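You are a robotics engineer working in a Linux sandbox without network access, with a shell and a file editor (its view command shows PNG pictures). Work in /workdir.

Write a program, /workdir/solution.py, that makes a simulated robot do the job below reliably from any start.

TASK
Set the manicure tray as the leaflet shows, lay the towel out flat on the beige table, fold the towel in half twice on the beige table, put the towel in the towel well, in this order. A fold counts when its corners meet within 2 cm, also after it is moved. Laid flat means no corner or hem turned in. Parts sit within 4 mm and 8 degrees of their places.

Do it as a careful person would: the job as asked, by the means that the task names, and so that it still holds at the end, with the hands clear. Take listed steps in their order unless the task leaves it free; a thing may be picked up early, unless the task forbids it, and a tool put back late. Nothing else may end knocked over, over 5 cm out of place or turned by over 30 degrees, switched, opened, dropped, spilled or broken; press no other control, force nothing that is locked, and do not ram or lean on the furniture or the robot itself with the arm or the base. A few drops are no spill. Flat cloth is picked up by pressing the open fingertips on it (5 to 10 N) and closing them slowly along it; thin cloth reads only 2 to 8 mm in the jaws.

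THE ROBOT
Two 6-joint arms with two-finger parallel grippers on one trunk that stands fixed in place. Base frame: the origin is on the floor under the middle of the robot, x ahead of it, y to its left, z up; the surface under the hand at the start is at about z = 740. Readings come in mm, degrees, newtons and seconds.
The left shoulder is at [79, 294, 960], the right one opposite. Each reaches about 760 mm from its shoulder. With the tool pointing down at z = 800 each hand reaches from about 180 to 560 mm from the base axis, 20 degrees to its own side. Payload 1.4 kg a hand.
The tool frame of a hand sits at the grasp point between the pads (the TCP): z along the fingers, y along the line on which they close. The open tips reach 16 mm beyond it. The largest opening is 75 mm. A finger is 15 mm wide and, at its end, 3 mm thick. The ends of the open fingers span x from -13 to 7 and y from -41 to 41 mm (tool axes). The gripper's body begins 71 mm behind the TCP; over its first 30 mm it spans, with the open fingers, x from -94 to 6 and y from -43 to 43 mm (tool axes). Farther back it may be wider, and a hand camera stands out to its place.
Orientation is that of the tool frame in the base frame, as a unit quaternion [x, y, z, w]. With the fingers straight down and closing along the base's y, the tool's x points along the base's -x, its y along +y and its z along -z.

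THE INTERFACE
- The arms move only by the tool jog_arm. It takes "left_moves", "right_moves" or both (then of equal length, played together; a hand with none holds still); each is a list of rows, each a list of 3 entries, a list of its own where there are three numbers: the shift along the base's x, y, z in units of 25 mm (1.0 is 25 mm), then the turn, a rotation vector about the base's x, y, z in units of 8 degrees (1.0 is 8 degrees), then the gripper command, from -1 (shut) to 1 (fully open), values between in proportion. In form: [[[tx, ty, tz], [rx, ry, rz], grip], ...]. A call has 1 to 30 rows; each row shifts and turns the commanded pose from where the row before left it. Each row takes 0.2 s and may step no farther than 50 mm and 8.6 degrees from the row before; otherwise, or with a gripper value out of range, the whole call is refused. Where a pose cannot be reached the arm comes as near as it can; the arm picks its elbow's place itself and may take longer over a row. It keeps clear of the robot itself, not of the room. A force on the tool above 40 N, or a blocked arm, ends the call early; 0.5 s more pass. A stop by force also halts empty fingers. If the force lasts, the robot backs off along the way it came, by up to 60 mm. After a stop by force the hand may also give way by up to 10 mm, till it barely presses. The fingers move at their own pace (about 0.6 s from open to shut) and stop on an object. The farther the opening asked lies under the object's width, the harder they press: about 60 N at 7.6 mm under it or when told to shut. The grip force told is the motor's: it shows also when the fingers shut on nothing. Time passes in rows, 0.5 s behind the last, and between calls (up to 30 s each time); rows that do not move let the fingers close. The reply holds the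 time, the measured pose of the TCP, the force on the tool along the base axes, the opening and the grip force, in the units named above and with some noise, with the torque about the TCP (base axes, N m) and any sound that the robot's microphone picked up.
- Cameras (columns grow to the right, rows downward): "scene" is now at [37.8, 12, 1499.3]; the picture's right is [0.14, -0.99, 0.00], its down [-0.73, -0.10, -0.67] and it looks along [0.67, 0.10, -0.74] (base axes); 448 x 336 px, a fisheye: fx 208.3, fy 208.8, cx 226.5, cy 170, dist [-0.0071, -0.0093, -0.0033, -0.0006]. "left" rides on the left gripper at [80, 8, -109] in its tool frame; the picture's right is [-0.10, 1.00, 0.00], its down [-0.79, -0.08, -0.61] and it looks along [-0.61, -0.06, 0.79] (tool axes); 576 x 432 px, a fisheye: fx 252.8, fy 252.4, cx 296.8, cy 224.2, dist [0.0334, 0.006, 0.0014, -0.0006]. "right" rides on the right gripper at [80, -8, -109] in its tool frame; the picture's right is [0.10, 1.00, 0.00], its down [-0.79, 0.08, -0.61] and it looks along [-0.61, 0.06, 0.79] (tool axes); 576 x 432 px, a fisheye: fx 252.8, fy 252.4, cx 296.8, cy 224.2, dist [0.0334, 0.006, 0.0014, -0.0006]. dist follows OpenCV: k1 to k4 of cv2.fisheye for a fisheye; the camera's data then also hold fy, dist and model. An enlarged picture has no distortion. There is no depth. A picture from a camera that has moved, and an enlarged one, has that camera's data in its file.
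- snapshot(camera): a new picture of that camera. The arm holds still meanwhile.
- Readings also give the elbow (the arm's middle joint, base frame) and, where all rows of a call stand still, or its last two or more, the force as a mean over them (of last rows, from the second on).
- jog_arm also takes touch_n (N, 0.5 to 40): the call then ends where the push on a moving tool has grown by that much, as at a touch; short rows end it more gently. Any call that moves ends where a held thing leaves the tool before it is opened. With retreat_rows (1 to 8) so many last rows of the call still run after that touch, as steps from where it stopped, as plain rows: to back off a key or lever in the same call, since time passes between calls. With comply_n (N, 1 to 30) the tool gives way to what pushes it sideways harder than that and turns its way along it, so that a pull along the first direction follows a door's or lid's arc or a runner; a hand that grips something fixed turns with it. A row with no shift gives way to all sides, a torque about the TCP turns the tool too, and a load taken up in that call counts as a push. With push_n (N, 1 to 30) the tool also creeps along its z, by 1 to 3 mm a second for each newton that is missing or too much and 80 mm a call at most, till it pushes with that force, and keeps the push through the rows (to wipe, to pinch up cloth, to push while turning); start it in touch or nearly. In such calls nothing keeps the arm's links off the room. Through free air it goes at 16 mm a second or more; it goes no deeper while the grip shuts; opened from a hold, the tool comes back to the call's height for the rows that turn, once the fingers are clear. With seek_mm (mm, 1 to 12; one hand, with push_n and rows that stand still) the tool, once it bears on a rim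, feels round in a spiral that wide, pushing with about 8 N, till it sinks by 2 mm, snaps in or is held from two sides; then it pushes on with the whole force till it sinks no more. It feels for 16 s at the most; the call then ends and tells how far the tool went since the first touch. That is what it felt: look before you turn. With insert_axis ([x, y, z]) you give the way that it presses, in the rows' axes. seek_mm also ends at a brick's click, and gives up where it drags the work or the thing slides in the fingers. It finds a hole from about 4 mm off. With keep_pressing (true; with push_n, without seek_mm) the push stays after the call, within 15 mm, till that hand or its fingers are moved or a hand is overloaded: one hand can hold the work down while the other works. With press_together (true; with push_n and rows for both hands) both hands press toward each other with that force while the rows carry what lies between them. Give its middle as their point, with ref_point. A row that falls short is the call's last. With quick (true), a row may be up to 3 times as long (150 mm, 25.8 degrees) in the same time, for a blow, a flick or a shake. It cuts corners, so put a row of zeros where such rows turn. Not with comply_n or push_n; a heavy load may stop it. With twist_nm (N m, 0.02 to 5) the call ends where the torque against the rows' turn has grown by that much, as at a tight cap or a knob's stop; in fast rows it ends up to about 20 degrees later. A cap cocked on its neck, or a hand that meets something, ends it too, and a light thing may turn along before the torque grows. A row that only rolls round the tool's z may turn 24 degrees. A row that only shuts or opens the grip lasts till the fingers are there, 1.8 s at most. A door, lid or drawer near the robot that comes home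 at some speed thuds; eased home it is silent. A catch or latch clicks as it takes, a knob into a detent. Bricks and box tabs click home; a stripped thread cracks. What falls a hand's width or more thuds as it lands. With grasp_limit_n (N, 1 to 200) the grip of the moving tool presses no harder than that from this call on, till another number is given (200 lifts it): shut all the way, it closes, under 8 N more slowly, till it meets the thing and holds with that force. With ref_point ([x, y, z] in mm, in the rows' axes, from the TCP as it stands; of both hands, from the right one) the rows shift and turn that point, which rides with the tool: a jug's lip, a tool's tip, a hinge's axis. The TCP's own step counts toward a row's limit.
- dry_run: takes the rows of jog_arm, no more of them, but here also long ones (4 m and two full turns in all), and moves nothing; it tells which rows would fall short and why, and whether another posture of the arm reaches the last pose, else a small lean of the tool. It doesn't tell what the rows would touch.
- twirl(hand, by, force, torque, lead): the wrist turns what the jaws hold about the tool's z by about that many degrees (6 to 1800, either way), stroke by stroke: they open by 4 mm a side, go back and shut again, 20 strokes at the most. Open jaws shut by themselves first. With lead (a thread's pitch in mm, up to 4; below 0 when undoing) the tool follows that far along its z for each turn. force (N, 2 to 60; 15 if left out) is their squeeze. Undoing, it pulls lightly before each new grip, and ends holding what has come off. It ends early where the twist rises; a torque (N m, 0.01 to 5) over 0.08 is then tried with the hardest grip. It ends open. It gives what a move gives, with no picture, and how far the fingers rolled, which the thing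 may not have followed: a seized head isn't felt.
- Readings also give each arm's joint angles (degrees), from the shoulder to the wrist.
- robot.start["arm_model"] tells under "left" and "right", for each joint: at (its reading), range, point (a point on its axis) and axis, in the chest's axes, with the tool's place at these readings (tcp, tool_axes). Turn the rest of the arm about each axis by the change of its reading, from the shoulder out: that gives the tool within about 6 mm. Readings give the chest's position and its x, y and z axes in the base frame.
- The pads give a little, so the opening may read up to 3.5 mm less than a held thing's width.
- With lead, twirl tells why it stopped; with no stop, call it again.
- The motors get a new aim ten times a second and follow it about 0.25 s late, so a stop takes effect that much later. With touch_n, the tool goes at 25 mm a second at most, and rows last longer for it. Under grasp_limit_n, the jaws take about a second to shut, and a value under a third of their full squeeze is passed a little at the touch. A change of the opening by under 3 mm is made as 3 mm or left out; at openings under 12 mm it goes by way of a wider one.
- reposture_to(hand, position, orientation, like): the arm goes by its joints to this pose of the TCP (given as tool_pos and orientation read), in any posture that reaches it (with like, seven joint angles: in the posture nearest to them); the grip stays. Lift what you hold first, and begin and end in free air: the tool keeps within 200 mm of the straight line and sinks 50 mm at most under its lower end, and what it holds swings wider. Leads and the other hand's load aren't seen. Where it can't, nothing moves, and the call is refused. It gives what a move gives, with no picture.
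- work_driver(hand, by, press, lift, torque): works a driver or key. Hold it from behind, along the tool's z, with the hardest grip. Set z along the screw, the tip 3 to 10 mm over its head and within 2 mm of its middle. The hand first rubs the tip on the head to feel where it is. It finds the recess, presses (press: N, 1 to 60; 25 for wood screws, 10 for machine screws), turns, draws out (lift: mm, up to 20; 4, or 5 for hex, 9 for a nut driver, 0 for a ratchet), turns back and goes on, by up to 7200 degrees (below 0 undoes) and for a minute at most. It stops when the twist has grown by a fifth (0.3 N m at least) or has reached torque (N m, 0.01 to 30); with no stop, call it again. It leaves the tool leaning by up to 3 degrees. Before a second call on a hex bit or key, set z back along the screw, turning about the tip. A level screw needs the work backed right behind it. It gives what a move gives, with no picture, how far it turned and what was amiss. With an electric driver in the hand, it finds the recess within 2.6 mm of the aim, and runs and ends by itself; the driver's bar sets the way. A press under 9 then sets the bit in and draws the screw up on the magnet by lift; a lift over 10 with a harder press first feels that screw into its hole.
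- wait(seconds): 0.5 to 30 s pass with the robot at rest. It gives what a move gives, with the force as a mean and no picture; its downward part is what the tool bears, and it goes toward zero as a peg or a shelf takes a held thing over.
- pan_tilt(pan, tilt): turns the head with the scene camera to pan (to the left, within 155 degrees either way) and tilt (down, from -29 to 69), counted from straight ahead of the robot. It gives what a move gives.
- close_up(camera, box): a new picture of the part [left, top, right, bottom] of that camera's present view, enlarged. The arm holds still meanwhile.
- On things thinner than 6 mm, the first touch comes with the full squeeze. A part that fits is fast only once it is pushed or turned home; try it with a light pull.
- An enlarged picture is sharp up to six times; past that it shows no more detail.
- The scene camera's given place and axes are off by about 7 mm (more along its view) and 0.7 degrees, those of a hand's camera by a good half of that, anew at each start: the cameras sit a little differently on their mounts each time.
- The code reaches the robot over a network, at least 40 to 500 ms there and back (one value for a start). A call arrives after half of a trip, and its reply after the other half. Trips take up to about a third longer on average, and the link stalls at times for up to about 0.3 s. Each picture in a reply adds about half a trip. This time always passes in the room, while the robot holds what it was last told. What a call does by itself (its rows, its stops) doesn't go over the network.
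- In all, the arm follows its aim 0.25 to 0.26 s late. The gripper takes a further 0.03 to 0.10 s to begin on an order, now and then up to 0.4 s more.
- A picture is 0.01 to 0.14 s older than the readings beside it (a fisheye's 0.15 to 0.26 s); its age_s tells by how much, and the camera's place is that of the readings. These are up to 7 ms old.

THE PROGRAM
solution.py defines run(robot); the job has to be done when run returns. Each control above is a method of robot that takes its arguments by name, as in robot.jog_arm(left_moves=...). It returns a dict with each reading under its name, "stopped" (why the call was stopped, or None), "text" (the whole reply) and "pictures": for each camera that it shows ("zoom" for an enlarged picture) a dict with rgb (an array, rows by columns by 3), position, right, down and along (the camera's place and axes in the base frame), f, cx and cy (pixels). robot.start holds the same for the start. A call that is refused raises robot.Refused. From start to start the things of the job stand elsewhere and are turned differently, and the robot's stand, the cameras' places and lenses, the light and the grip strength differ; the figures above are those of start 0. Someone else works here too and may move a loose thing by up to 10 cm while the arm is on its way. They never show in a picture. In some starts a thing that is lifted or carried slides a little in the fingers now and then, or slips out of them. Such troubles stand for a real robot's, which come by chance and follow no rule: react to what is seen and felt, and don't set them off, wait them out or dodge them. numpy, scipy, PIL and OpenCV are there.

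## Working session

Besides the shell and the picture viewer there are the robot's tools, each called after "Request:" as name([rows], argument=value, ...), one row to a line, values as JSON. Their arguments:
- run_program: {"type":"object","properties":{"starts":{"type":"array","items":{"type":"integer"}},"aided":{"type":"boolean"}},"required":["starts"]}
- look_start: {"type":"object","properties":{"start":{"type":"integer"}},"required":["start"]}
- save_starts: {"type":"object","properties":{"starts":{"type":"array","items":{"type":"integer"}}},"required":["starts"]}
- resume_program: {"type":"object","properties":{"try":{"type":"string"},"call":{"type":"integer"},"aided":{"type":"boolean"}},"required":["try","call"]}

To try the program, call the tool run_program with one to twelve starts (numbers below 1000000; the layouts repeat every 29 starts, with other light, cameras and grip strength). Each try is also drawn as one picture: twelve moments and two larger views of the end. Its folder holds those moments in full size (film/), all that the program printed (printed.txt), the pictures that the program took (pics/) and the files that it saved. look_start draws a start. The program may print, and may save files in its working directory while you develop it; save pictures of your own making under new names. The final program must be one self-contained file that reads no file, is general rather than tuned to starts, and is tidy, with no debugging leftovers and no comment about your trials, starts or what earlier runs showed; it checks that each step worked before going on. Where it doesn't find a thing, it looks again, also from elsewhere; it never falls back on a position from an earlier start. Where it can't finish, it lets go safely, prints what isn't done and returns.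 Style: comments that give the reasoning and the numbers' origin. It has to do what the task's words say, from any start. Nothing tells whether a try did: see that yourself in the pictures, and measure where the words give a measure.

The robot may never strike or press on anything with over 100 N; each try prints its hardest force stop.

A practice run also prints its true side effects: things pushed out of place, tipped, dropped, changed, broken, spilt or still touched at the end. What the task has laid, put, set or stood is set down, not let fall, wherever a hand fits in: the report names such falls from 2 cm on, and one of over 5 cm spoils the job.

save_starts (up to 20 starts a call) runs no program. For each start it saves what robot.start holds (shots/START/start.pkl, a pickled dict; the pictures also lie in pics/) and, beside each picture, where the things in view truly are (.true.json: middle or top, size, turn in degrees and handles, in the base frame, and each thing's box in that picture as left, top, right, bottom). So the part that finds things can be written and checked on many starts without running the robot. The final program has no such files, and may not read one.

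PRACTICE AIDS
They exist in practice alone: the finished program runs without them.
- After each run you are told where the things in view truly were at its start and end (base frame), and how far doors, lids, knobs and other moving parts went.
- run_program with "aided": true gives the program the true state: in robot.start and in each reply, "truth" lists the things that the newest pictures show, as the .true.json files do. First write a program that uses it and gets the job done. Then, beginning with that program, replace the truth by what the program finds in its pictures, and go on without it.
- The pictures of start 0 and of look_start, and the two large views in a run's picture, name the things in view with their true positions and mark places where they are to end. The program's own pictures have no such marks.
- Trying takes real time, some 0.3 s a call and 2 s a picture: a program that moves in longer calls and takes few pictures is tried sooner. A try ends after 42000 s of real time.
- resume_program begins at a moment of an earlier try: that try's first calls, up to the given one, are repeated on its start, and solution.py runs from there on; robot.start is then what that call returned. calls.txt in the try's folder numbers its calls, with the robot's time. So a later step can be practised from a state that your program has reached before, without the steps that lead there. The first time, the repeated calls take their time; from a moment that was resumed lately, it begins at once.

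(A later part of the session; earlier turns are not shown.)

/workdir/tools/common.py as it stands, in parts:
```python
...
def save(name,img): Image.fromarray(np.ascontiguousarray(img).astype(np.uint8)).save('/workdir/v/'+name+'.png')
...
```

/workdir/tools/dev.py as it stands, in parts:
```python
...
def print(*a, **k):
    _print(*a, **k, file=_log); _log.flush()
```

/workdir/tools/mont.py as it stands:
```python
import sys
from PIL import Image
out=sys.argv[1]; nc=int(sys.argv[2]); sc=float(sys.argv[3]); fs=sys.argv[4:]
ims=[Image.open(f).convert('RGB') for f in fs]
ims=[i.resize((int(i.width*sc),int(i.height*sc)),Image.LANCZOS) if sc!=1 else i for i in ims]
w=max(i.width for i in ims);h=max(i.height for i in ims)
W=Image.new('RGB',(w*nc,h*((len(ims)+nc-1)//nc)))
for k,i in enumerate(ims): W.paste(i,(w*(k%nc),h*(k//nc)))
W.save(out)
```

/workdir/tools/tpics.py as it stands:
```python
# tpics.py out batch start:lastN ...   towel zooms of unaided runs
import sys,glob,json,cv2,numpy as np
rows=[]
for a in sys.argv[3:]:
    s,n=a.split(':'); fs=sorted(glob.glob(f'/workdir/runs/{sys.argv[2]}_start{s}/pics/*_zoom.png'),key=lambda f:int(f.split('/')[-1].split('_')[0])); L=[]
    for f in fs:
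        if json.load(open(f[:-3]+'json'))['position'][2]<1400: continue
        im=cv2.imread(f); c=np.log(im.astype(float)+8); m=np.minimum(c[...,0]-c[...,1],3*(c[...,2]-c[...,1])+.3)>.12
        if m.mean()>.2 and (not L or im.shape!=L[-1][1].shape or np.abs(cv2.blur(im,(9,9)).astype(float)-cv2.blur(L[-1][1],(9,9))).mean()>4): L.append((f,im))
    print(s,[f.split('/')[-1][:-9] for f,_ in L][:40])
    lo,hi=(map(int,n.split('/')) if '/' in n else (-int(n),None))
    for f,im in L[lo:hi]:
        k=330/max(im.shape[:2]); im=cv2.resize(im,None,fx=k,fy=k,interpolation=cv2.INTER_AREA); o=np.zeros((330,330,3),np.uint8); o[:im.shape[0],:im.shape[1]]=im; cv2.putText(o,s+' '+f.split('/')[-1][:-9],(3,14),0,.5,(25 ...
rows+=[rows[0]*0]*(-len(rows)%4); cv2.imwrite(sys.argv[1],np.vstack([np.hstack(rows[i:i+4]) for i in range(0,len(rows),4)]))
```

View /workdir/v/m.png

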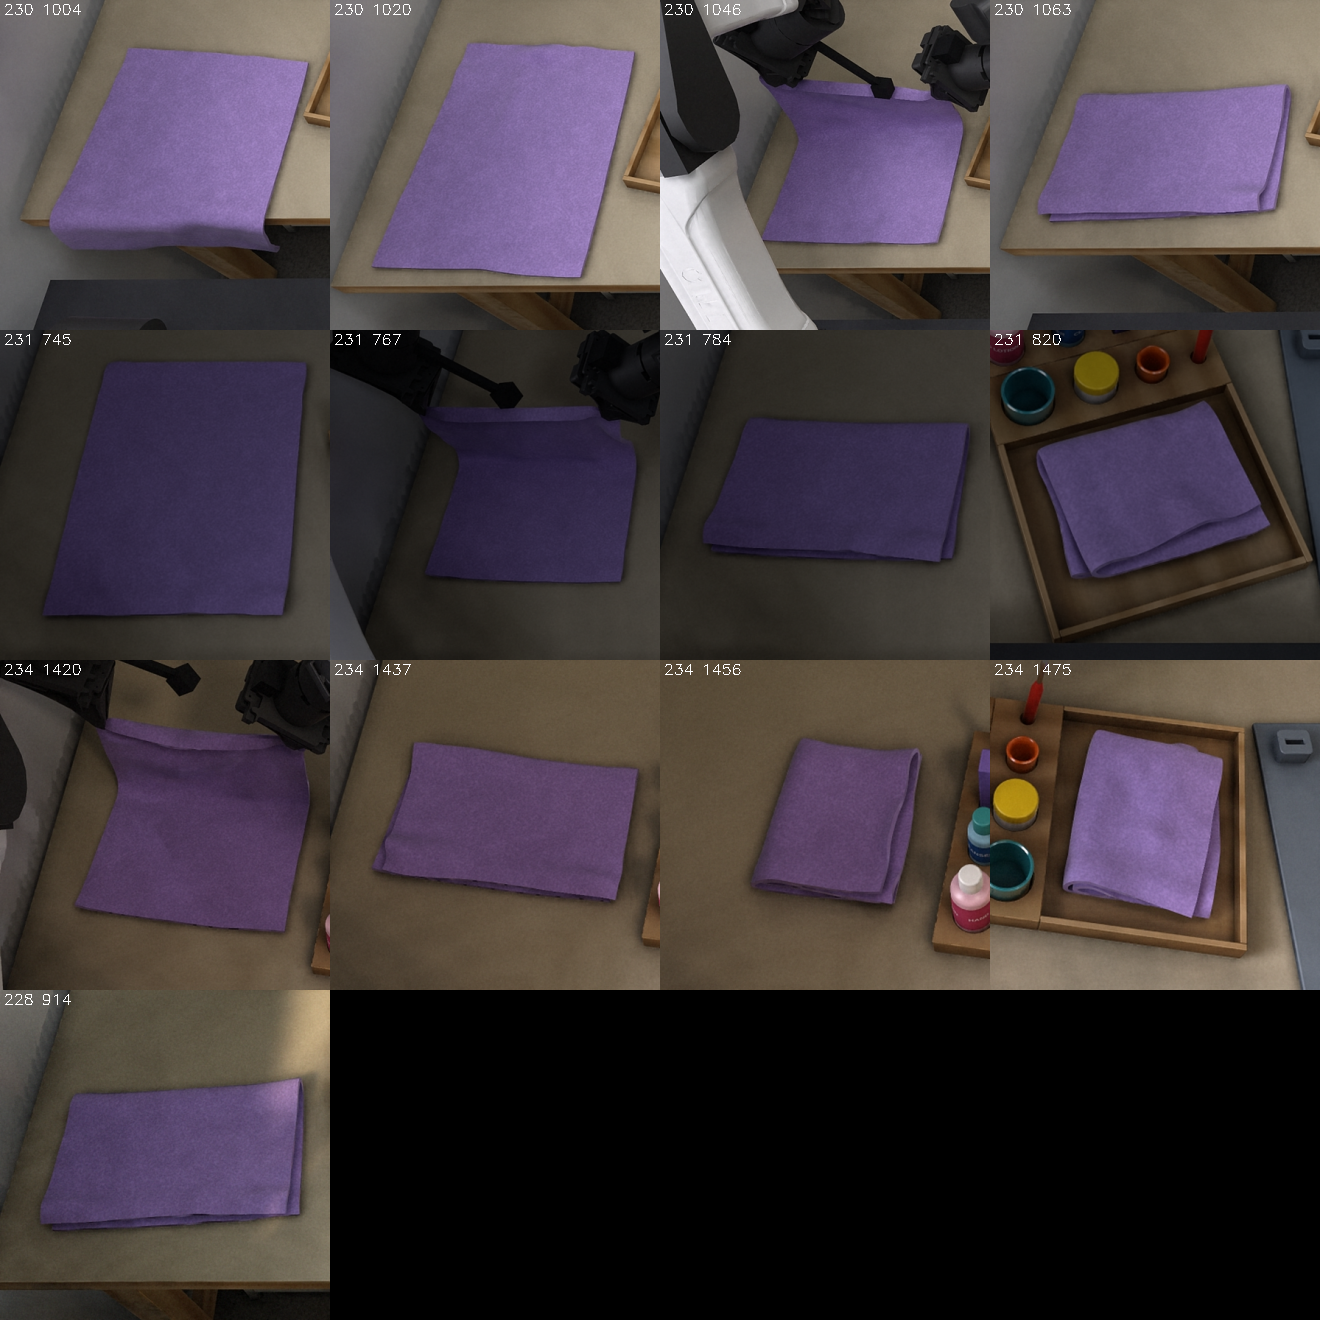

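```bash
cd /workdir && sed -i 's/m.mean()>.2 and/m.mean()>.11 and/' tools/tpics.py && python tools/tpics.py v/m.png 071 230:2 231:2 226:2 227:2 236:2 237:2 228:4/8; cat tools/gaps.py; grep -l " slide " runs/*/log.txt; cat tools/f2.py
```

```text
230 ['261', '288', '293', '363', '390', '395', '873', '950', '967', '1004', '1020', '1046', '1063', '1082', '1101', '1110']
231 ['674', '707', '745', '767', '784', '801', '820', '829']
226 ['628', '659', '696', '718', '735', '770', '792', '809', '825', '843', '852']
227 ['621', '656', '691', '713', '730', '748', '765', '774']
236 ['627', '679', '719', '765', '784', '823', '839', '872', '907', '930', '946', '964', '981', '990']
237 ['656', '704', '735', '772', '793', '810', '829', '845', '875']
228 ['400', '405', '704', '803', '837', '875', '896', '914', '933', '969', '971', '975', '977', '981', '983', '987', '989', '993', '995', '999', '1001', '1005', '1007', '1011', '1013', '1017', '1019', '1023', '1025', '1029', '1031', '1035', '1037', '1041', '1043', '1047', '1049', '1053', '1055', '1059']
# layer offsets: fold 1 (along, outward=toward stay side) of the stay and moved top corners; fold 2 and well relative to the bottom stay corner
import sys,re,glob,numpy as np
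np.set_printoptions(precision=0,suppress=True)
for d in sorted(sum((glob.glob('/workdir/runs/%s_*'%b) for b in sys.argv[1:]),[]),key=lambda d:(d.split('/')[-1][:3],int(d.split('start')[1].split('_')[0]))):
    L=open(d+'/log.txt').read().split('\n'); side=None; out=[]; roles=None
    for l in L:
        if l.startswith('site'): side=int(re.search(r'fold (-?1)',l).group(1))
        m=re.match(r'(first_fold|second_fold|put_in_well) call \d+ t \d+ (\[\[.*?\]\]).*rect \[ *(\d+)\. +(\d+)\.\]',l)
        if not m or side is None: continue
        c=np.array(eval(m.group(2)),float); rect=m.group(3)+'x'+m.group(4)
        if m.group(1)=='first_fold':
            o=np.argsort(c[:,1]); R,Lf=o[:2],o[2:]
            pair=lambda k: (k[0],k[1]) if c[k[0],2]<c[k[1],2] or (c[k[0],2]==c[k[1],2] and None) else (k[1],k[0])
            bl,tl=pair(Lf); br=[k for k in R if (k-bl)%2][0]; tr=[k for k in R if k!=br][0]
            left=c[bl,:2]-c[br,:2]; left/=np.linalg.norm(left); ah=np.array([left[1],-left[0]]); A=np.c_[ah,-side*left]
            roles=(br,tr,tl,bl) if side>0 else (bl,tl,tr,br)
            bs,ts,tm,bm=roles; out.append('F1 %s Ts%s Tm%s'%(rect,((c[ts]-c[bs])[:2]@A).round().astype(int).tolist(),((c[tm]-c[bm])[:2]@A).round().astype(int).tolist())); last=c
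        elif roles:
            bs,ts,tm,bm=roles
            if m.group(1)=='put_in_well':
                # turn with the packet: from the corners to the middle
                mid=None
                for l2 in L:
                    pass
                import pickle
                t=pickle.load(open(sorted(glob.glob(d+'/t[0-9][0-9].pkl'))[-1],'rb')); import cv2
                mid,sz,turn=cv2.minAreaRect(t[2].astype(np.float32)); u=np.array([np.cos(np.radians(turn)),np.sin(np.radians(turn))]); v=np.array([-u[1],u[0]])
                if sz[0]<sz[1]: u,v=v,u
                r=np.array(mid)-c[:,:2].mean(0); A=np.c_[u*np.sign(r@u),-v*np.sign(r@v)]
            rel=((c-c[bs])[:,:2]@A).round().astype(int); g=max(np.linalg.norm(a[:2]-b[:2]) for a in c for b in c)
            out.append('%s %s Ts%s Tm%s Bm%s z%d =%d'%('F2' if m.group(1)[0]=='s' else 'W',rect,rel[ts].tolist(),rel[tm].tolist(),rel[bm].tolist(),c[bm,2]-c[bs,2],g))
    print(d.split('start')[1],'%+d'%(side or 0),' | '.join(out).replace(', ',','))
runs/045_start11/log.txt
runs/045_start19/log.txt
# second fold: what the flap's landing error comes from (mm along the way the flap goes)
import sys,re,glob,numpy as np
np.set_printoptions(precision=1,suppress=True,linewidth=160)
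rows=[]
for d in sorted(sum((glob.glob('/workdir/runs/%s_*'%b) for b in sys.argv[1:]),[])):
    try: L=open(d+'/log.txt').read().split('\n')
    except: continue
    side=None; c1=None
    for l in L:
        if l.startswith('site') and 'fold' in l: side=int(re.search(r'fold (-?1)',l).group(1))
        m=re.match(r' pinch left \[ *([\d.]+) +([\d.]+) *\] L 2 .*tilt (-?\d+) -> ([\d.]+)',l)
        if m: pin=np.array([float(m.group(1)),float(m.group(2))]); w=float(m.group(4)); tilt=int(m.group(3))
        m=re.match(r"  let \['l miss (\[.*?\]).*?'\] (\[\[.*?\]\]) (\[\[.*\]\])",l)
        if m: miss=np.array(eval(m.group(1)),float); hand=np.array(eval(m.group(2))[0],float); cl=np.array(eval(m.group(3)),float)
        m=re.match(r'(first_fold|second_fold) call \d+ t \d+ (\[\[.*?\]\])',l)
        if not m or side is None: continue
        c=np.array(eval(m.group(2)),float)
        if m.group(1)=='first_fold':
            o=np.argsort(c[:,1]); R,Lf=o[:2],o[2:]
            bl,tl=sorted(Lf,key=lambda k:c[k,2]); br=[k for k in R if (k-bl)%2][0]; tr=[k for k in R if k!=br][0]
            left=c[bl,:2]-c[br,:2]; left/=np.linalg.norm(left); u=-side*left
            bs,ts,tm,bm=(br,tr,tl,bl) if side>0 else (bl,tl,tr,br); c1=c
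        elif c1 is not None:
            f=lambda v: v[:2]@u
            r=[side,f(c[bm]-c[bs]),f(cl[bs]-c1[bs]),f(c[bs]-cl[bs]),f(pin-c1[bm,:2]),f(hand-c1[bs,:2]),f(cl[bm,:2]-hand),f(c[bm]-cl[bm]),w,tilt,f(c1[ts]-c1[bs]),f(c1[tm]-c1[bm])]
            rows.append(r); print(d.split('/')[-1].ljust(13),np.array(r)); c1=None
R=np.array(rows); print('side err Bs_moved Bs_after pin_depth hand-Bs sticks_out springs w tilt Ts Tm'); print(R.mean(0)); print(R.std(0)); print(np.corrcoef(R.T)[1])
```

View /workdir/v/m.png

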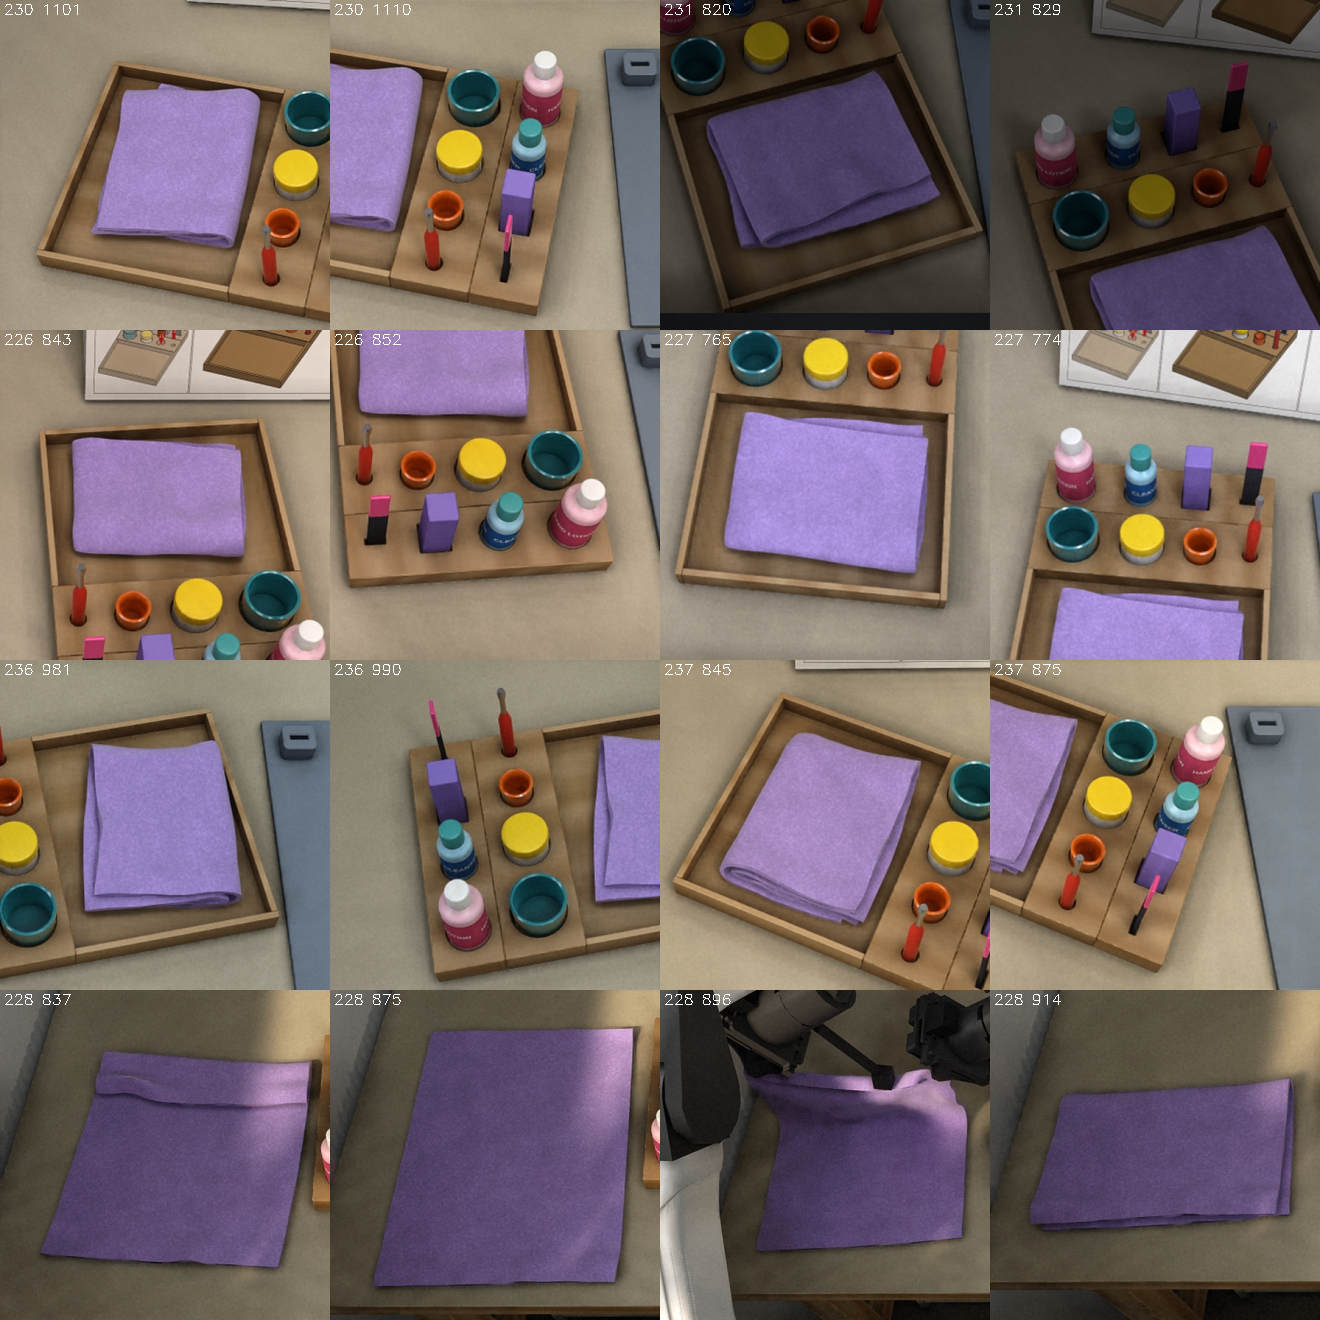

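```bash
cd /workdir && python tools/gaps.py 060 061 066 067 068 069 070 2>&1 | grep "W " | sed -E 's/^([0-9]+ [+-]1).*(F1 [^|]*\| F2 [^|]*\| W [^|]*)$/\1 \2/' | cut -c1-200; grep -h -B1 -A2 " slide " runs/045_start11/log.txt runs/045_start19/log.txt | cut -c1-230
```

```text
118 -1 F1 175x274 Ts[4,8] Tm[-4,11] | F2 185x147 Ts[4,9] Tm[4,9] Bm[15,-10] z29 =21 | W 179x137 Ts[4,10] Tm[-5,8] Bm[1,-6] z22 =16
119 -1 F1 174x274 Ts[3,9] Tm[-7,14] | F2 180x145 Ts[1,8] Tm[-3,6] Bm[1,-8] z22 =16 | W 141x174 Ts[7,9] Tm[-5,9] Bm[1,-7] z21 =17
121 -1 F1 174x269 Ts[1,2] Tm[1,7] | F2 183x143 Ts[1,2] Tm[1,4] Bm[-2,-15] z23 =19 | W 178x140 Ts[1,0] Tm[3,6] Bm[-2,-17] z21 =22
123 -1 F1 174x281 Ts[8,10] Tm[-4,15] | F2 180x142 Ts[6,10] Tm[-4,3] Bm[1,2] z17 =12 | W 177x137 Ts[7,14] Tm[-3,3] Bm[0,0] z17 =16
125 -1 F1 173x272 Ts[-2,9] Tm[-3,15] | F2 176x145 Ts[0,8] Tm[-2,6] Bm[0,-8] z22 =16 | W 172x137 Ts[7,10] Tm[-6,5] Bm[-4,-11] z18 =24
127 -1 F1 174x275 Ts[2,11] Tm[-8,15] | F2 179x144 Ts[2,11] Tm[1,10] Bm[9,1] z23 =12 | W 177x139 Ts[6,11] Tm[-3,7] Bm[1,-3] z22 =14
128 -1 F1 175x270 Ts[-1,3] Tm[1,4] | F2 182x147 Ts[-1,1] Tm[-1,14] Bm[-2,-6] z22 =20 | W 171x138 Ts[1,1] Tm[-4,10] Bm[-2,-11] z19 =20
130 -1 F1 175x275 Ts[3,9] Tm[-8,16] | F2 181x146 Ts[2,9] Tm[0,9] Bm[7,-3] z23 =13 | W 141x174 Ts[6,11] Tm[-8,8] Bm[1,-5] z22 =16
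137 +1 F1 173x269 Ts[-1,-2] Tm[-2,5] | F2 182x146 Ts[-2,-2] Tm[-1,20] Bm[-1,5] z21 =22 | W 181x143 Ts[0,2] Tm[4,23] Bm[-2,8] z16 =23
141 -1 F1 176x281 Ts[7,12] Tm[-11,19] | F2 185x144 Ts[4,13] Tm[1,7] Bm[16,1] z21 =17 | W 180x141 Ts[2,14] Tm[-14,7] Bm[1,2] z34 =17
143 -1 F1 174x278 Ts[4,5] Tm[-4,8] | F2 178x145 Ts[0,5] Tm[-4,3] Bm[-1,-10] z23 =15 | W 184x139 Ts[5,9] Tm[3,7] Bm[3,-9] z22 =17
0 -1 F1 174x274 Ts[5,8] Tm[-6,12] | F2 180x144 Ts[4,7] Tm[-4,21] Bm[1,9] z22 =21 | W 143x173 Ts[5,4] Tm[-4,16] Bm[1,3] z19 =16
1 -1 F1 178x279 Ts[9,13] Tm[-15,22] | F2 185x140 Ts[9,13] Tm[2,7] Bm[16,2] z24 =16 | W 138x178 Ts[0,11] Tm[-11,4] Bm[2,-1] z18 =14
4 -1 F1 174x277 Ts[8,5] Tm[-6,9] | F2 181x149 Ts[2,5] Tm[-1,7] Bm[2,-7] z24 =14 | W 178x140 Ts[2,7] Tm[-3,10] Bm[-3,-8] z23 =18
5 +1 F1 172x272 Ts[3,4] Tm[-4,8] | F2 181x145 Ts[1,5] Tm[-2,19] Bm[-1,5] z21 =18 | W 173x142 Ts[-5,4] Tm[-12,13] Bm[-17,-1] z15 =18
12 -1 F1 176x272 Ts[7,6] Tm[-9,11] | F2 186x145 Ts[5,4] Tm[-1,9] Bm[5,-7] z22 =17 | W 171x139 Ts[4,4] Tm[-8,5] Bm[-2,-13] z22 =18
16 -1 F1 177x283 Ts[10,14] Tm[-14,20] | F2 188x147 Ts[8,14] Tm[6,17] Bm[22,6] z24 =22 | W 141x170 Ts[9,15] Tm[3,18] Bm[20,9] z23 =22
19 +1 F1 174x270 Ts[5,2] Tm[-5,8] | F2 184x142 Ts[2,2] Tm[4,14] Bm[4,-3] z22 =17 | W 144x170 Ts[2,7] Tm[4,15] Bm[1,-6] z22 =21
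21 +1 F1 178x269 Ts[-1,-2] Tm[-13,5] | F2 191x145 Ts[-5,-1] Tm[2,19] Bm[9,1] z22 =21 | W 183x145 Ts[-3,-1] Tm[6,24] Bm[4,1] z20 =25
26 +1 F1 175x269 Ts[1,-2] Tm[-8,5] | F2 182x141 Ts[-1,-3] Tm[-3,7] Bm[0,-12] z24 =19 | W 145x173 Ts[-1,4] Tm[-3,11] Bm[-4,-17] z23 =27
0 -1 F1 173x276 Ts[5,11] Tm[-1,15] | F2 180x139 Ts[4,12] Tm[-8,5] Bm[-1,3] z21 =13 | W 140x169 Ts[5,14] Tm[-2,9] Bm[1,4] z20 =14
3 -1 F1 175x277 Ts[5,10] Tm[-4,16] | F2 182x143 Ts[5,9] Tm[-4,13] Bm[0,5] z21 =13 | W 146x174 Ts[8,12] Tm[-4,18] Bm[2,9] z18 =18
5 +1 F1 174x278 Ts[14,12] Tm[-7,17] | F2 187x143 Ts[10,13] Tm[4,19] Bm[13,14] z19 =19 | W 179x137 Ts[4,16] Tm[-7,19] Bm[-3,13] z19 =20
8 -1 F1 175x274 Ts[10,10] Tm[0,13] | F2 188x143 Ts[8,9] Tm[5,12] Bm[3,1] z21 =13 | W 143x171 Ts[7,11] Tm[5,18] Bm[2,1] z20 =18
10 -1 F1 171x274 Ts[0,9] Tm[2,15] | F2 176x139 Ts[1,10] Tm[-7,5] Bm[-1,3] z19 =10 | W 140x177 Ts[6,13] Tm[-5,6] Bm[-3,-1] z19 =16
14 -1 F1 175x280 Ts[8,10] Tm[-3,15] | F2 188x145 Ts[8,9] Tm[5,11] Bm[6,2] z21 =12 | W 138x171 Ts[7,9] Tm[3,13] Bm[6,3] z23 =13
147 -1 F1 175x275 Ts[9,6] Tm[-2,14] | F2 186x145 Ts[8,5] Tm[5,12] Bm[6,-3] z26 =15 | W 182x139 Ts[2,4] Tm[-8,7] Bm[-2,-3] z23 =11
149 -1 F1 177x281 Ts[5,9] Tm[-8,15] | F2 180x147 Ts[4,9] Tm[-1,16] Bm[4,4] z21 =16 | W 174x143 Ts[6,11] Tm[-7,15] Bm[-5,1] z23 =16
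150 +1 F1 174x278 Ts[11,9] Tm[-2,16] | F2 182x145 Ts[9,9] Tm[-1,3] Bm[0,-4] z21 =16 | W 181x139 Ts[-4,14] Tm[-14,3] Bm[-15,-6] z15 =22
152 -1 F1 174x279 Ts[3,6] Tm[3,13] | F2 182x142 Ts[2,8] Tm[-1,15] Bm[2,10] z17 =15 | W 181x136 Ts[2,9] Tm[4,15] Bm[5,6] z17 =15
154 -1 F1 175x276 Ts[7,8] Tm[1,16] | F2 185x146 Ts[3,9] Tm[5,10] Bm[2,-3] z23 =13 | W 182x140 Ts[7,9] Tm[8,13] Bm[2,-1] z22 =15
158 -1 F1 174x269 Ts[-1,6] Tm[-1,11] | F2 179x144 Ts[0,5] Tm[1,9] Bm[-1,-4] z20 =13 | W 179x140 Ts[3,10] Tm[-1,12] Bm[-2,-4] z20 =16
160 -1 F1 173x279 Ts[7,11] Tm[-6,18] | F2 177x142 Ts[2,11] Tm[-5,4] Bm[1,-3] z22 =14 | W 142x173 Ts[6,14] Tm[-7,8] Bm[-4,-4] z21 =20
166 +1 F1 175x271 Ts[2,5] Tm[0,11] | F2 187x140 Ts[0,5] Tm[2,11] Bm[1,-6] z21 =17 | W 180x141 Ts[4,10] Tm[1,14] Bm[-1,-2] z17 =16
168 +1 F1 173x274 Ts[5,9] Tm[6,17] | F2 180x140 Ts[4,9] Tm[-1,7] Bm[0,-1] z22 =10 | W 143x170 Ts[7,17] Tm[4,12] Bm[4,-6] z20 =23
1 -1 F1 173x275 Ts[6,14] Tm[-6,16] | F2 179x146 Ts[7,12] Tm[0,10] Bm[4,-1] z23 =13 | W 136x174 Ts[3,10] Tm[-7,6] Bm[-3,-6] z22 =17
4 -1 F1 177x277 Ts[2,8] Tm[-16,19] | F2 177x141 Ts[1,7] Tm[-5,6] Bm[9,1] z22 =14 | W 175x134 Ts[-1,11] Tm[-10,0] Bm[-6,0] z19 =14
7 -1 F1 175x277 Ts[2,11] Tm[-8,15] | F2 181x142 Ts[1,11] Tm[-4,7] Bm[7,2] z22 =12 | W 173x138 Ts[5,12] Tm[-8,7] Bm[2,1] z22 =14
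9 -1 F1 174x275 Ts[6,11] Tm[-6,18] | F2 179x142 Ts[7,11] Tm[-2,7] Bm[5,1] z22 =12 | W 173x139 Ts[1,12] Tm[-8,11] Bm[-3,5] z23 =13
11 +1 F1 173x276 Ts[2,9] Tm[-2,14] | F2 176x142 Ts[-1,9] Tm[-7,7] Bm[-3,-3] z22 =13 | W 175x139 Ts[3,12] Tm[-7,5] Bm[-6,-7] z16 =20
13 -1 F1 176x276 Ts[7,14] Tm[-10,21] | F2 177x139 Ts[5,15] Tm[-8,4] Bm[2,3] z24 =16 | W 185x134 Ts[3,13] Tm[-16,4] Bm[-1,4] z20 =20
15 -1 F1 173x276 Ts[5,14] Tm[-7,20] | F1 175x273 Ts[6,10] Tm[2,16] | F2 183x144 Ts[5,10] Tm[4,8] Bm[2,-4] z21 =14 | W 177x144 Ts[-8,-2] Tm[-8,-2] Bm[6,2] z21 =15 | W 177x144 Ts[-10,0] Tm[-9,1] Bm[9,8]
16 -1 F1 175x277 Ts[6,13] Tm[-5,15] | F2 182x146 Ts[5,13] Tm[1,13] Bm[6,2] z24 =13 | W 135x174 Ts[-1,6] Tm[-7,5] Bm[-5,-7] z24 =14
28 -1 F1 174x274 Ts[2,7] Tm[1,8] | F2 183x144 Ts[1,6] Tm[4,16] Bm[2,0] z22 =16 | W 141x173 Ts[4,8] Tm[10,19] Bm[8,3] z21 =21
   GAPS [10.  7. 15.  9. 24. 19.] [[7, 2], [4, -8], [0, 0], [9, 16]] [762 748 743 769]
 slide [425.7 241.8] [ 0. 10.] 2 z 15.1 [ 0.3 -0.2  3.9] [[1.1, 4.2, -1.1], [1.5, 9.3, -1.5], [1.5, 9.6, -1.5], [1.2, 9.8, -1.3]]
fold slid call 132 t 323 [[391, 224, 760], [386, 216, 748], [384, 224, 743], [394, 238, 766]] open 0.28 top 780.0 sides [15  9 29 15] area 255 rect [189. 147.]
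   GAPS [ 9.  7. 15.  8. 24. 18.] [[7, 1], [3, -8], [0, 0], [8, 16]] [760 748 743 766]
 slide [426.7 250.1] [  0. -10.] 2 z 14.8 [-0.5  1.2  4.7] [[-0.8, -3.2, 0.6], [-1.3, -8.5, 0.8], [-1.4, -10.1, 0.7]]
fold slid call 144 t 348 [[391, 214, 759], [386, 206, 748], [383, 214, 743], [392, 228, 765]] open 0.28 top 779.0 sides [14  9 27 15] area 256 rect [189. 146.]
   GAPS [ 9.  8. 14.  9. 23. 17.] [[8, 1], [4, -8], [0, 0], [8, 15]] [759 748 743 765]
 slide [425.2 242.1] [10.  0.] 2 z 15.3 [ 1.2 -0.3  3. ] [[1.2, 0.1, -0.6], [8.3, -0.5, -0.5], [10.3, -0.2, -0.2]]
fold slid call 158 t 374 [[399, 214, 759], [394, 205, 747], [392, 213, 743], [400, 228, 765]] open 0.28 top 779.0 sides [15  9 28 15] area 255 rect [189. 146.]
   GAPS [10.  7. 14.  8. 24. 17.] [[7, 2], [3, -8], [0, 0], [7, 16]] [759 747 743 765]
 slide [433.4 241.2] [ 0. 10.] 4 z 13.9 [ 0.2 -0.6  4.4] [[0.6, 2.6, -0.8], [0.5, 8.3, -0.8], [0.5, 10.4, -0.9]]
fold slid call 171 t 401 [[396, 225, 758], [391, 217, 747], [389, 225, 743], [397, 239, 765]] open 0.28 top 778.0 sides [14  9 27 15] area 256 rect [189. 147.]
   GAPS [ 9.  7. 14.  8. 23. 17.] [[7, 1], [3, -8], [0, 0], [6, 15]] [758 747 743 765]
--
   GAPS [251. 242.  15.   9. 265. 256.] [[0, 242], [2, -9], [0, 0], [6, 256]] [752 750 743 744]
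 slide [304.  255.8] [-10.   0.] 2 z 7.5 [ 0.1 -2.   6.1] [[-1.0, 0.7, -0.4], [-3.5, -0.1, -0.5], [-10.2, 0.5, 0.1]]
fold slid call 115 t 307 [[256, 374, 747], [273, 122, 750], [271, 132, 743], [267, 389, 744]] open 0.53 top 761.0 sides [252  12 257  18] area 445 rect [177. 268.]
   GAPS [253. 242.  19.  10. 267. 257.] [[-5, 242], [2, -10], [0, 0], [7, 257]] [747 750 743 744]
 slide [295.3 255.9] [10.  0.] 2 z 7.8 [-0.4  1.1  4.8] [[0.8, 0.0, -0.1], [7.4, -0.2, -0.4], [10.2, 0.1, -0.3]]
fold slid call 129 t 335 [[257, 372, 746], [273, 123, 750], [271, 133, 743], [267, 387, 744]] open 0.52 top 761.0 sides [249  12 254  18] area 441 rect [177. 267.]
   GAPS [250. 239.  18.  10. 264. 254.] [[-1, 239], [1, -10], [0, 0], [9, 254]] [746 750 743 744]
 slide [297.9 255.4] [ 0. 10.] 2 z 7.4 [-0.1 -0.9  5.8] [[1.0, 3.0, -0.5], [2.0, 9.5, -0.4], [1.9, 9.7, -0.6], [1.6, 11.0, -0.3]]
fold slid call 144 t 367 [[260, 378, 746], [270, 132, 750], [269, 142, 743], [272, 393, 744]] open 0.51 top 761.0 sides [246  12 251  19] area 442 rect [177. 267.]
   GAPS [246. 236.  19.  10. 261. 251.] [[0, 236], [1, -10], [0, 0], [13, 251]] [746 750 743 744]
 slide [299.2 261. ] [  0. -10.] 4 z 6.6 [-0.6 -3.2  7.2] [[-0.0, -1.5, 0.2], [-0.3, -7.2, 0.7], [-0.4, -9.3, 0.7]]
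fold slid call 158 t 398 [[258, 374, 747], [273, 128, 750], [271, 138, 743], [269, 389, 744]] open 0.51 top 761.0 sides [246  12 251  18] area 443 rect [177. 267.]
   GAPS [246. 236.  19.  10. 261. 251.] [[0, 236], [1, -10], [0, 0], [12, 251]] [747 750 743 744]
 slide [299.4 258.5] [-10.   0.] 4 z 6.8 [-0.4 -2.5  6.9] [[-0.8, 0.3, -0.2], [-2.0, -0.2, 0.1], [-8.6, 0.7, 0.4], [-8.7, 0.6, 0.1]]
fold slid call 173 t 429 [[255, 376, 747], [272, 125, 750], [270, 135, 743], [266, 391, 744]] open 0.53 top 761.0 sides [251  12 256  18] area 447 rect [177. 268.]
   GAPS [252. 241.  19.  10. 266. 256.] [[-5, 241], [2, -10], [0, 0], [7, 256]] [747 750 743 744]
```

```bash
cd /workdir && R=runs/071_start; python tools/mont.py v/m.png 3 0.95 ${R}230/pics/1082_zoom.png ${R}231/pics/801_zoom.png ${R}234/pics/1456_zoom.png ${R}230/pics/1101_zoom.png ${R}231/pics/820_zoom.png ${R}234/pics/1475_zoom.png; python -c "
from PIL import Image; im=Image.open('/workdir/v/m.png'); print(im.size); im.thumbnail((1500,1500)); im.save('/workdir/v/m.png')"
```

```text
(1275, 850)
```

View /workdir/v/m.png

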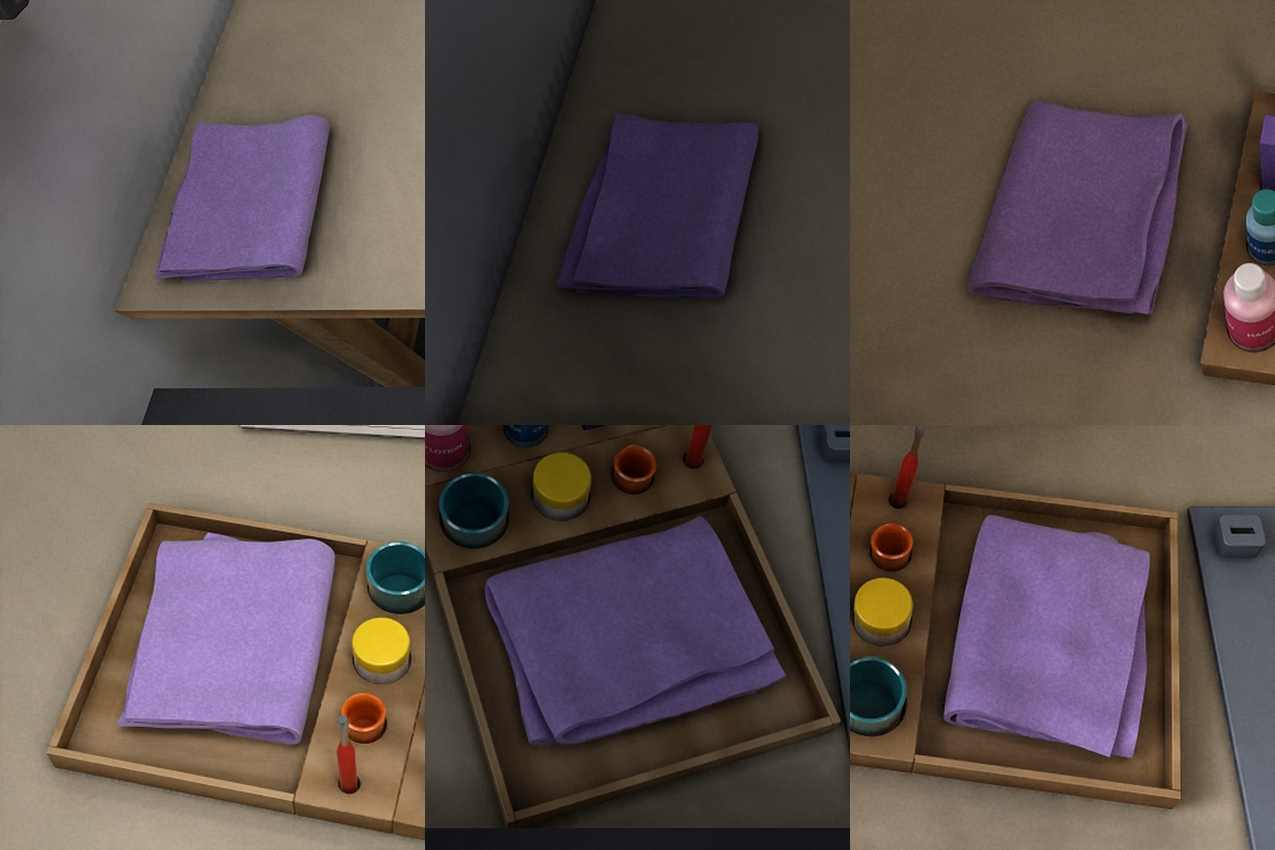

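```bash
cd /workdir && for f in exp1[5-9].py exp2[0-8].py exp3[1-3].py; do echo "=== $f $(wc -l < $f): $(grep -c 'well' $f)"; done | grep -v ": 0"; for d in $(ls runs | cut -c1-3 | uniq); do n=$(cat runs/${d}_*/log.txt 2>/dev/null | grep -E ' call [0-9]+ t [0-9.]+ \[\[' | sed 's/ call.*//' | sort | uniq -c | awk '{$1=$1};1' | tr '\n' ';' | cut -c1-260); [ -n "$n" ] && echo $d $n; done | tail -32
```

```text
=== exp19.py 51: 3
=== exp22.py 18: 2
021 4 end;4 heap;4 kite;1 moved;3 peaks;
022 1 end;1 look0;1 look1;1 look2;1 look3;1 look4;1 look5;1 look6;
023 5 end;5 heap;4 kite;1 moved;2 peaks;
025 13 None;25 draw_out;9 lay_diagonal;1 lay_toward;1 turn_over;
026 8 None;2 toward;1 turn a;1 turn c;1 turn d;
028 9 None;6 draw_out;5 f1 left;5 f1 right;1 f2;5 fold1;2 fold2 v0;1 fold2 v1;5 lay_toward;3 moved;11 shift;8 turn_over;
029 1 None;1 apex;1 fold1;
030 1 end;
031 1 fold1;1 fold2;
032 1 fold2;
033 1 moved;
034 1 moved;
035 1 moved;
036 1 moved;
037 6 None;21 draw_out;6 first_fold;6 lay_toward;3 put_in_well;9 second_fold;19 shift;26 turn_over;
038 1 None;
039 1 None;1 second_fold;
040 1 None;1 second_fold;1 well;
041 1 None;1 second_fold;1 well;
042 1 None;1 second_fold;1 well;
043 1 None;1 second_fold;1 well;
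044 12 None;9 draw_out;6 first_fold;10 lay_toward;5 put_in_well;6 second_fold;19 shift;16 turn_over;
045 12 None;2 draw_out;7 first_fold;9 fold slid;13 lay_toward;9 put_in_well;5 second_fold;18 shift;6 smooth;17 turn_over;
053 11 None;3 draw_out;5 first_fold;8 lay_toward;6 put_in_well;4 second_fold;19 shift;33 turn_over;
054 12 None;32 draw_corner;5 draw_out;4 first_fold;24 lay_diagonal;5 lay_flat;2 second_fold;3 shift;1 smooth;8 turn_over;
059 12 None;8 draw_corner;2 draw_out;12 first_fold;12 lay_across;12 lay_flat;10 put_in_well;10 second_fold;3 shift;15 turn_over;
060 12 None;2 draw_corner;1 draw_out;12 first_fold;3 lay_across;16 lay_flat;11 put_in_well;11 second_fold;2 shift;4 smooth;13 turn_over;
061 12 None;4 draw_corner;9 first_fold;6 lay_across;9 lay_flat;9 put_in_well;9 second_fold;2 shift;16 turn_over;
067 1 end;1 left -1.5;1 left 0;1 left 2;1 left 4;1 right -1.5;1 right 0;1 right 2;1 right 4;
068 12 None;34 draw_corner;5 draw_out;17 first_fold;36 lay_across;25 lay_flat;6 put_in_well;12 second_fold;14 shift;2 smooth;33 turn_over;
069 12 None;11 draw_corner;4 draw_out;12 first_fold;15 lay_across;32 lay_flat;9 put_in_well;9 second_fold;2 shift;11 smooth;24 turn_over;
070 12 None;2 draw_corner;15 first_fold;2 lay_across;23 lay_flat;11 put_in_well;11 second_fold;1 shift;7 smooth;14 turn_over;
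```

```bash
cd /workdir && for r in 033 034 035 036 040 041 042 043; do echo "== $r"; cut -c1-220 runs/${r}_*/log.txt | tail -5; done; sed -n '/^def run/,$p' runs/036_*/solution.py | cut -c1-220 | head -40; for r in 033 034 035; do diff <(sed -n '/^def run/,$p' runs/036_*/solution.py) <(sed -n '/^def run/,$p' runs/${r}_*/solution.py) | cut -c1-200; done; cat tools/dev.py | sed -n 20,80p
```

```text
== 033
[[402, 205, 1062], [403, 226, 1050], [405, 225, 1046], [400, 220, 1077]] [419.0, 276.0, 1008.0] 10.5
[455.0, -122.0, 920.0] [ 417.3 -107.9]
well [366.8 -17.5] -96.86928183011922
moved call 138 t 364 [[305, 51, 773], [323, 66, 759], [315, 59, 760], [324, 61, 784]] open 0.24 top 790.0 sides [27 10 25 24] area 212
gaps [23. 13. 21. 11.  5.  9.] [[-10.0, -8.0, 13.0], [8.0, 7.0, -1.0], [0.0, 0.0, 0.0], [9.0, 2.0, 24.0]]
== 034
[[416, 136, 1044], [411, 156, 1022], [405, 156, 1020], [416, 156, 1054]] [423.0, 204.0, 973.0] [ 415.9  167.  1026.2] 10.5
[372.0, -107.0, 892.0] [ 324.9 -106.2  922.4]
well [366.8 -17.5] -96.86928183011922
moved call 138 t 362 [[309, 64, 758], [325, 77, 749], [403, 85, 761], [329, 72, 768]] open 0.29 top 798.0 sides [22 79 75 23] area 270
gaps [21. 96. 22. 78.  6. 75.] [[-94.0, -20.0, -3.0], [-78.0, -7.0, -12.0], [0.0, 0.0, 0.0], [-74.0, -12.0, 7.0]]
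== 035
over [387. -58. 749.] [[41, -2, 5], [11, -5, 5], [0, 0, 0], [49, -28, 27]] hold [442.7 -25.  874.9] 8.1
down [388. -58. 751.] [[40, -22, 26], [11, -16, -3], [0, 0, 0], [31, -33, 37]] hold [342.6 -11.2 775.6] 8.1
well [366.8 -17.5] 83.1307181698808
moved call 142 t 366 [[428, -82, 777], [398, -74, 748], [388, -58, 751], [407, -98, 790]] open 0.25 top 790.0 sides [42 19 59 29] area 229
gaps [31. 47. 26. 19. 26. 44.] [[40.0, -24.0, 26.0], [10.0, -16.0, -3.0], [0.0, 0.0, 0.0], [19.0, -40.0, 39.0]]
== 036
mid [271.  80. 765.] [[-16, -15, 12], [-3, 0, 5], [0, 0, 0], [4, -5, 21]] hold [340.9 -12.2 817.8] 8.1
down [310.  72. 749.] [[-17, -16, 14], [-4, -2, 5], [0, 0, 0], [3, -5, 21]] hold [389.6 -20.6 784.7] 8.1
well [366.8 -17.5] -96.86928183011922
moved call 141 t 363 [[295, 57, 763], [306, 69, 754], [310, 71, 749], [316, 67, 771]] open 0.26 top 781.0 sides [18  6 23 24] area 240
gaps [16. 21. 23.  4. 10.  7.] [[-15.0, -14.0, 14.0], [-4.0, -2.0, 5.0], [0.0, 0.0, 0.0], [6.0, -4.0, 22.0]]
== 040
folded? True
 pinch left [351.9 234.6] L 4 op 54.0 cost 0 yaw 5 tilt 0 -> 10.3
well call 135 t 337 [[255, 46, 761], [267, 51, 754], [271, 53, 749], [278, 62, 776]] open 0.27 top 784.0 sides [14  6 29 31] area 227 rect [144. 169.]
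   GAPS [13. 17. 27.  4. 16. 11.] [[-17, -3], [-4, -1], [0, 0], [8, 8]] [761 754 749 776]
beyond -3.8653588468522315
== 041
folded? True
 pinch left [370.7 251.3] L 4 op 54.0 cost 0 yaw 4 tilt 0 -> 8.8
well call 137 t 376 [[259, 46, 770], [277, 58, 757], [284, 35, 749], [277, 59, 779]] open 0.27 top 784.0 sides [25 25 39 23] area 227 rect [145. 167.]
   GAPS [22. 27. 22. 24.  1. 25.] [[-22, 16], [-2, 24], [0, 0], [-2, 25]] [770 757 749 779]
beyond 2.0411167627836164
== 042
folded? True
 pinch left [342.7 425.5] L 4 op 54.0 cost 0 yaw -3 tilt 0 -> 12.0
well call 133 t 350 [[372, 162, 753], [375, 191, 776], [381, 174, 780], [389, 152, 749]] open 0.27 top 781.0 sides [37 18 38 19] area 227 rect [173. 154.]
   GAPS [29. 15. 19. 18. 41. 23.] [[-18, 5], [-23, 34], [-13, 19], [0, 0]] [753 776 780 749]
beyond -0.6620999068435509
== 043
   GAPS [16. 18. 13.  3.  3.  6.] [[-1, -18], [-2, -2], [0, 0], [-3, -5]] [754 748 743 764]
 pinch left [322.7 193.1] L 4.7 op 73.0 cost 0 yaw -87 tilt 0 -> 12.9
well call 140 t 336 [[436, -85, 757], [423, -88, 755], [418, -88, 749], [417, -98, 770]] open 0.28 top 779.0 sides [14  7 23 26] area 232 rect [143. 175.]
   GAPS [14. 19. 23.  5. 12. 10.] [[19, 2], [5, 0], [0, 0], [-1, -10]] [757 755 749 770]
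beyond 3.5732470420625617
def run(robot):
    robot=Counted(robot); rig=restore(robot); T=rig if isinstance(rig,Towel) else Towel(rig); rig=T.rig; tell_stops(rig); spy(robot,T,False)
    try:
        transfer3(robot,rig,T,T.see()); o=T.look(); stack(robot,rig)
    except Trouble as e: print('TROUBLE',e)
4c4
<         transfer3(robot,rig,T,T.see()); o=T.look(); stack(robot,rig)
---
>         transfer(robot,rig,T,T.see()); o=T.look(); stack(robot,rig)
4c4
<         transfer3(robot,rig,T,T.see()); o=T.look(); stack(robot,rig)
---
>         transfer2(robot,rig,T,T.see()); o=T.look(); stack(robot,rig)
class _P(pickle.Pickler):
    def persistent_id(s, o): return 'robot' if isinstance(o, Counted) else None
    def reducer_override(s, o):
        if type(o).__module__ not in ('builtins', 'numpy') and not isinstance(o, type) and type(o).__name__ in globals() and hasattr(o, '__dict__'):
            return (str, ('',)) if False else NotImplemented
        return NotImplemented
def flat(o, memo):
    if isinstance(o, Counted): return ('@robot',)
    if id(o) in memo: return ('@ref', id(o))
    if type(o).__name__ in globals() and hasattr(o, '__dict__'):
        memo[id(o)] = o
        return ('@obj', type(o).__name__, id(o), {k: flat(v, memo) for k, v in o.__dict__.items() if not callable(v)})
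    if isinstance(o, dict): return ('@dict', [(flat(k, memo), flat(v, memo)) for k, v in o.items()])
    if isinstance(o, list): return [flat(v, memo) for v in o]
    if isinstance(o, tuple): return ('@tup', [flat(v, memo) for v in o])
    return o
def unflat(o, robot, memo):
    if isinstance(o, tuple):
        if o[0] == '@robot': return robot
        if o[0] == '@ref': return memo[o[1]]
        if o[0] == '@dict': return dict([(unflat(k, robot, memo), unflat(v, robot, memo)) for k, v in o[1]])
        if o[0] == '@tup': return tuple(unflat(v, robot, memo) for v in o[1])
        x = object.__new__(globals()[o[1]]); memo[o[2]] = x
        for k, v in o[3].items(): x.__dict__[k] = unflat(v, robot, memo)
        return x
    if isinstance(o, dict): return {k: unflat(v, robot, memo) for k, v in o.items()}
    if isinstance(o, list): return [unflat(v, robot, memo) for v in o]
    return o
def checkpoint(robot, name, obj):
    pickle.dump((robot.n, flat(obj, {})), open('ck_%s.pkl' % name, 'wb'))
def restore(robot):
    import zlib
    n, o = pickle.loads(zlib.decompress(base64.b64decode(STATE)))
    robot.n = n
    o = unflat(o, robot, {}); rig = getattr(o, 'rig', o); a, b = rig.arms.values(); a.other, b.other = b, a
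    for x in (a, b):
        if not hasattr(x, 'reply'): x.read(robot.wait(seconds=0.5))
    return o
_log = open('log.txt', 'w')
_print = print
def print(*a, **k):
    _print(*a, **k, file=_log); _log.flush()
```

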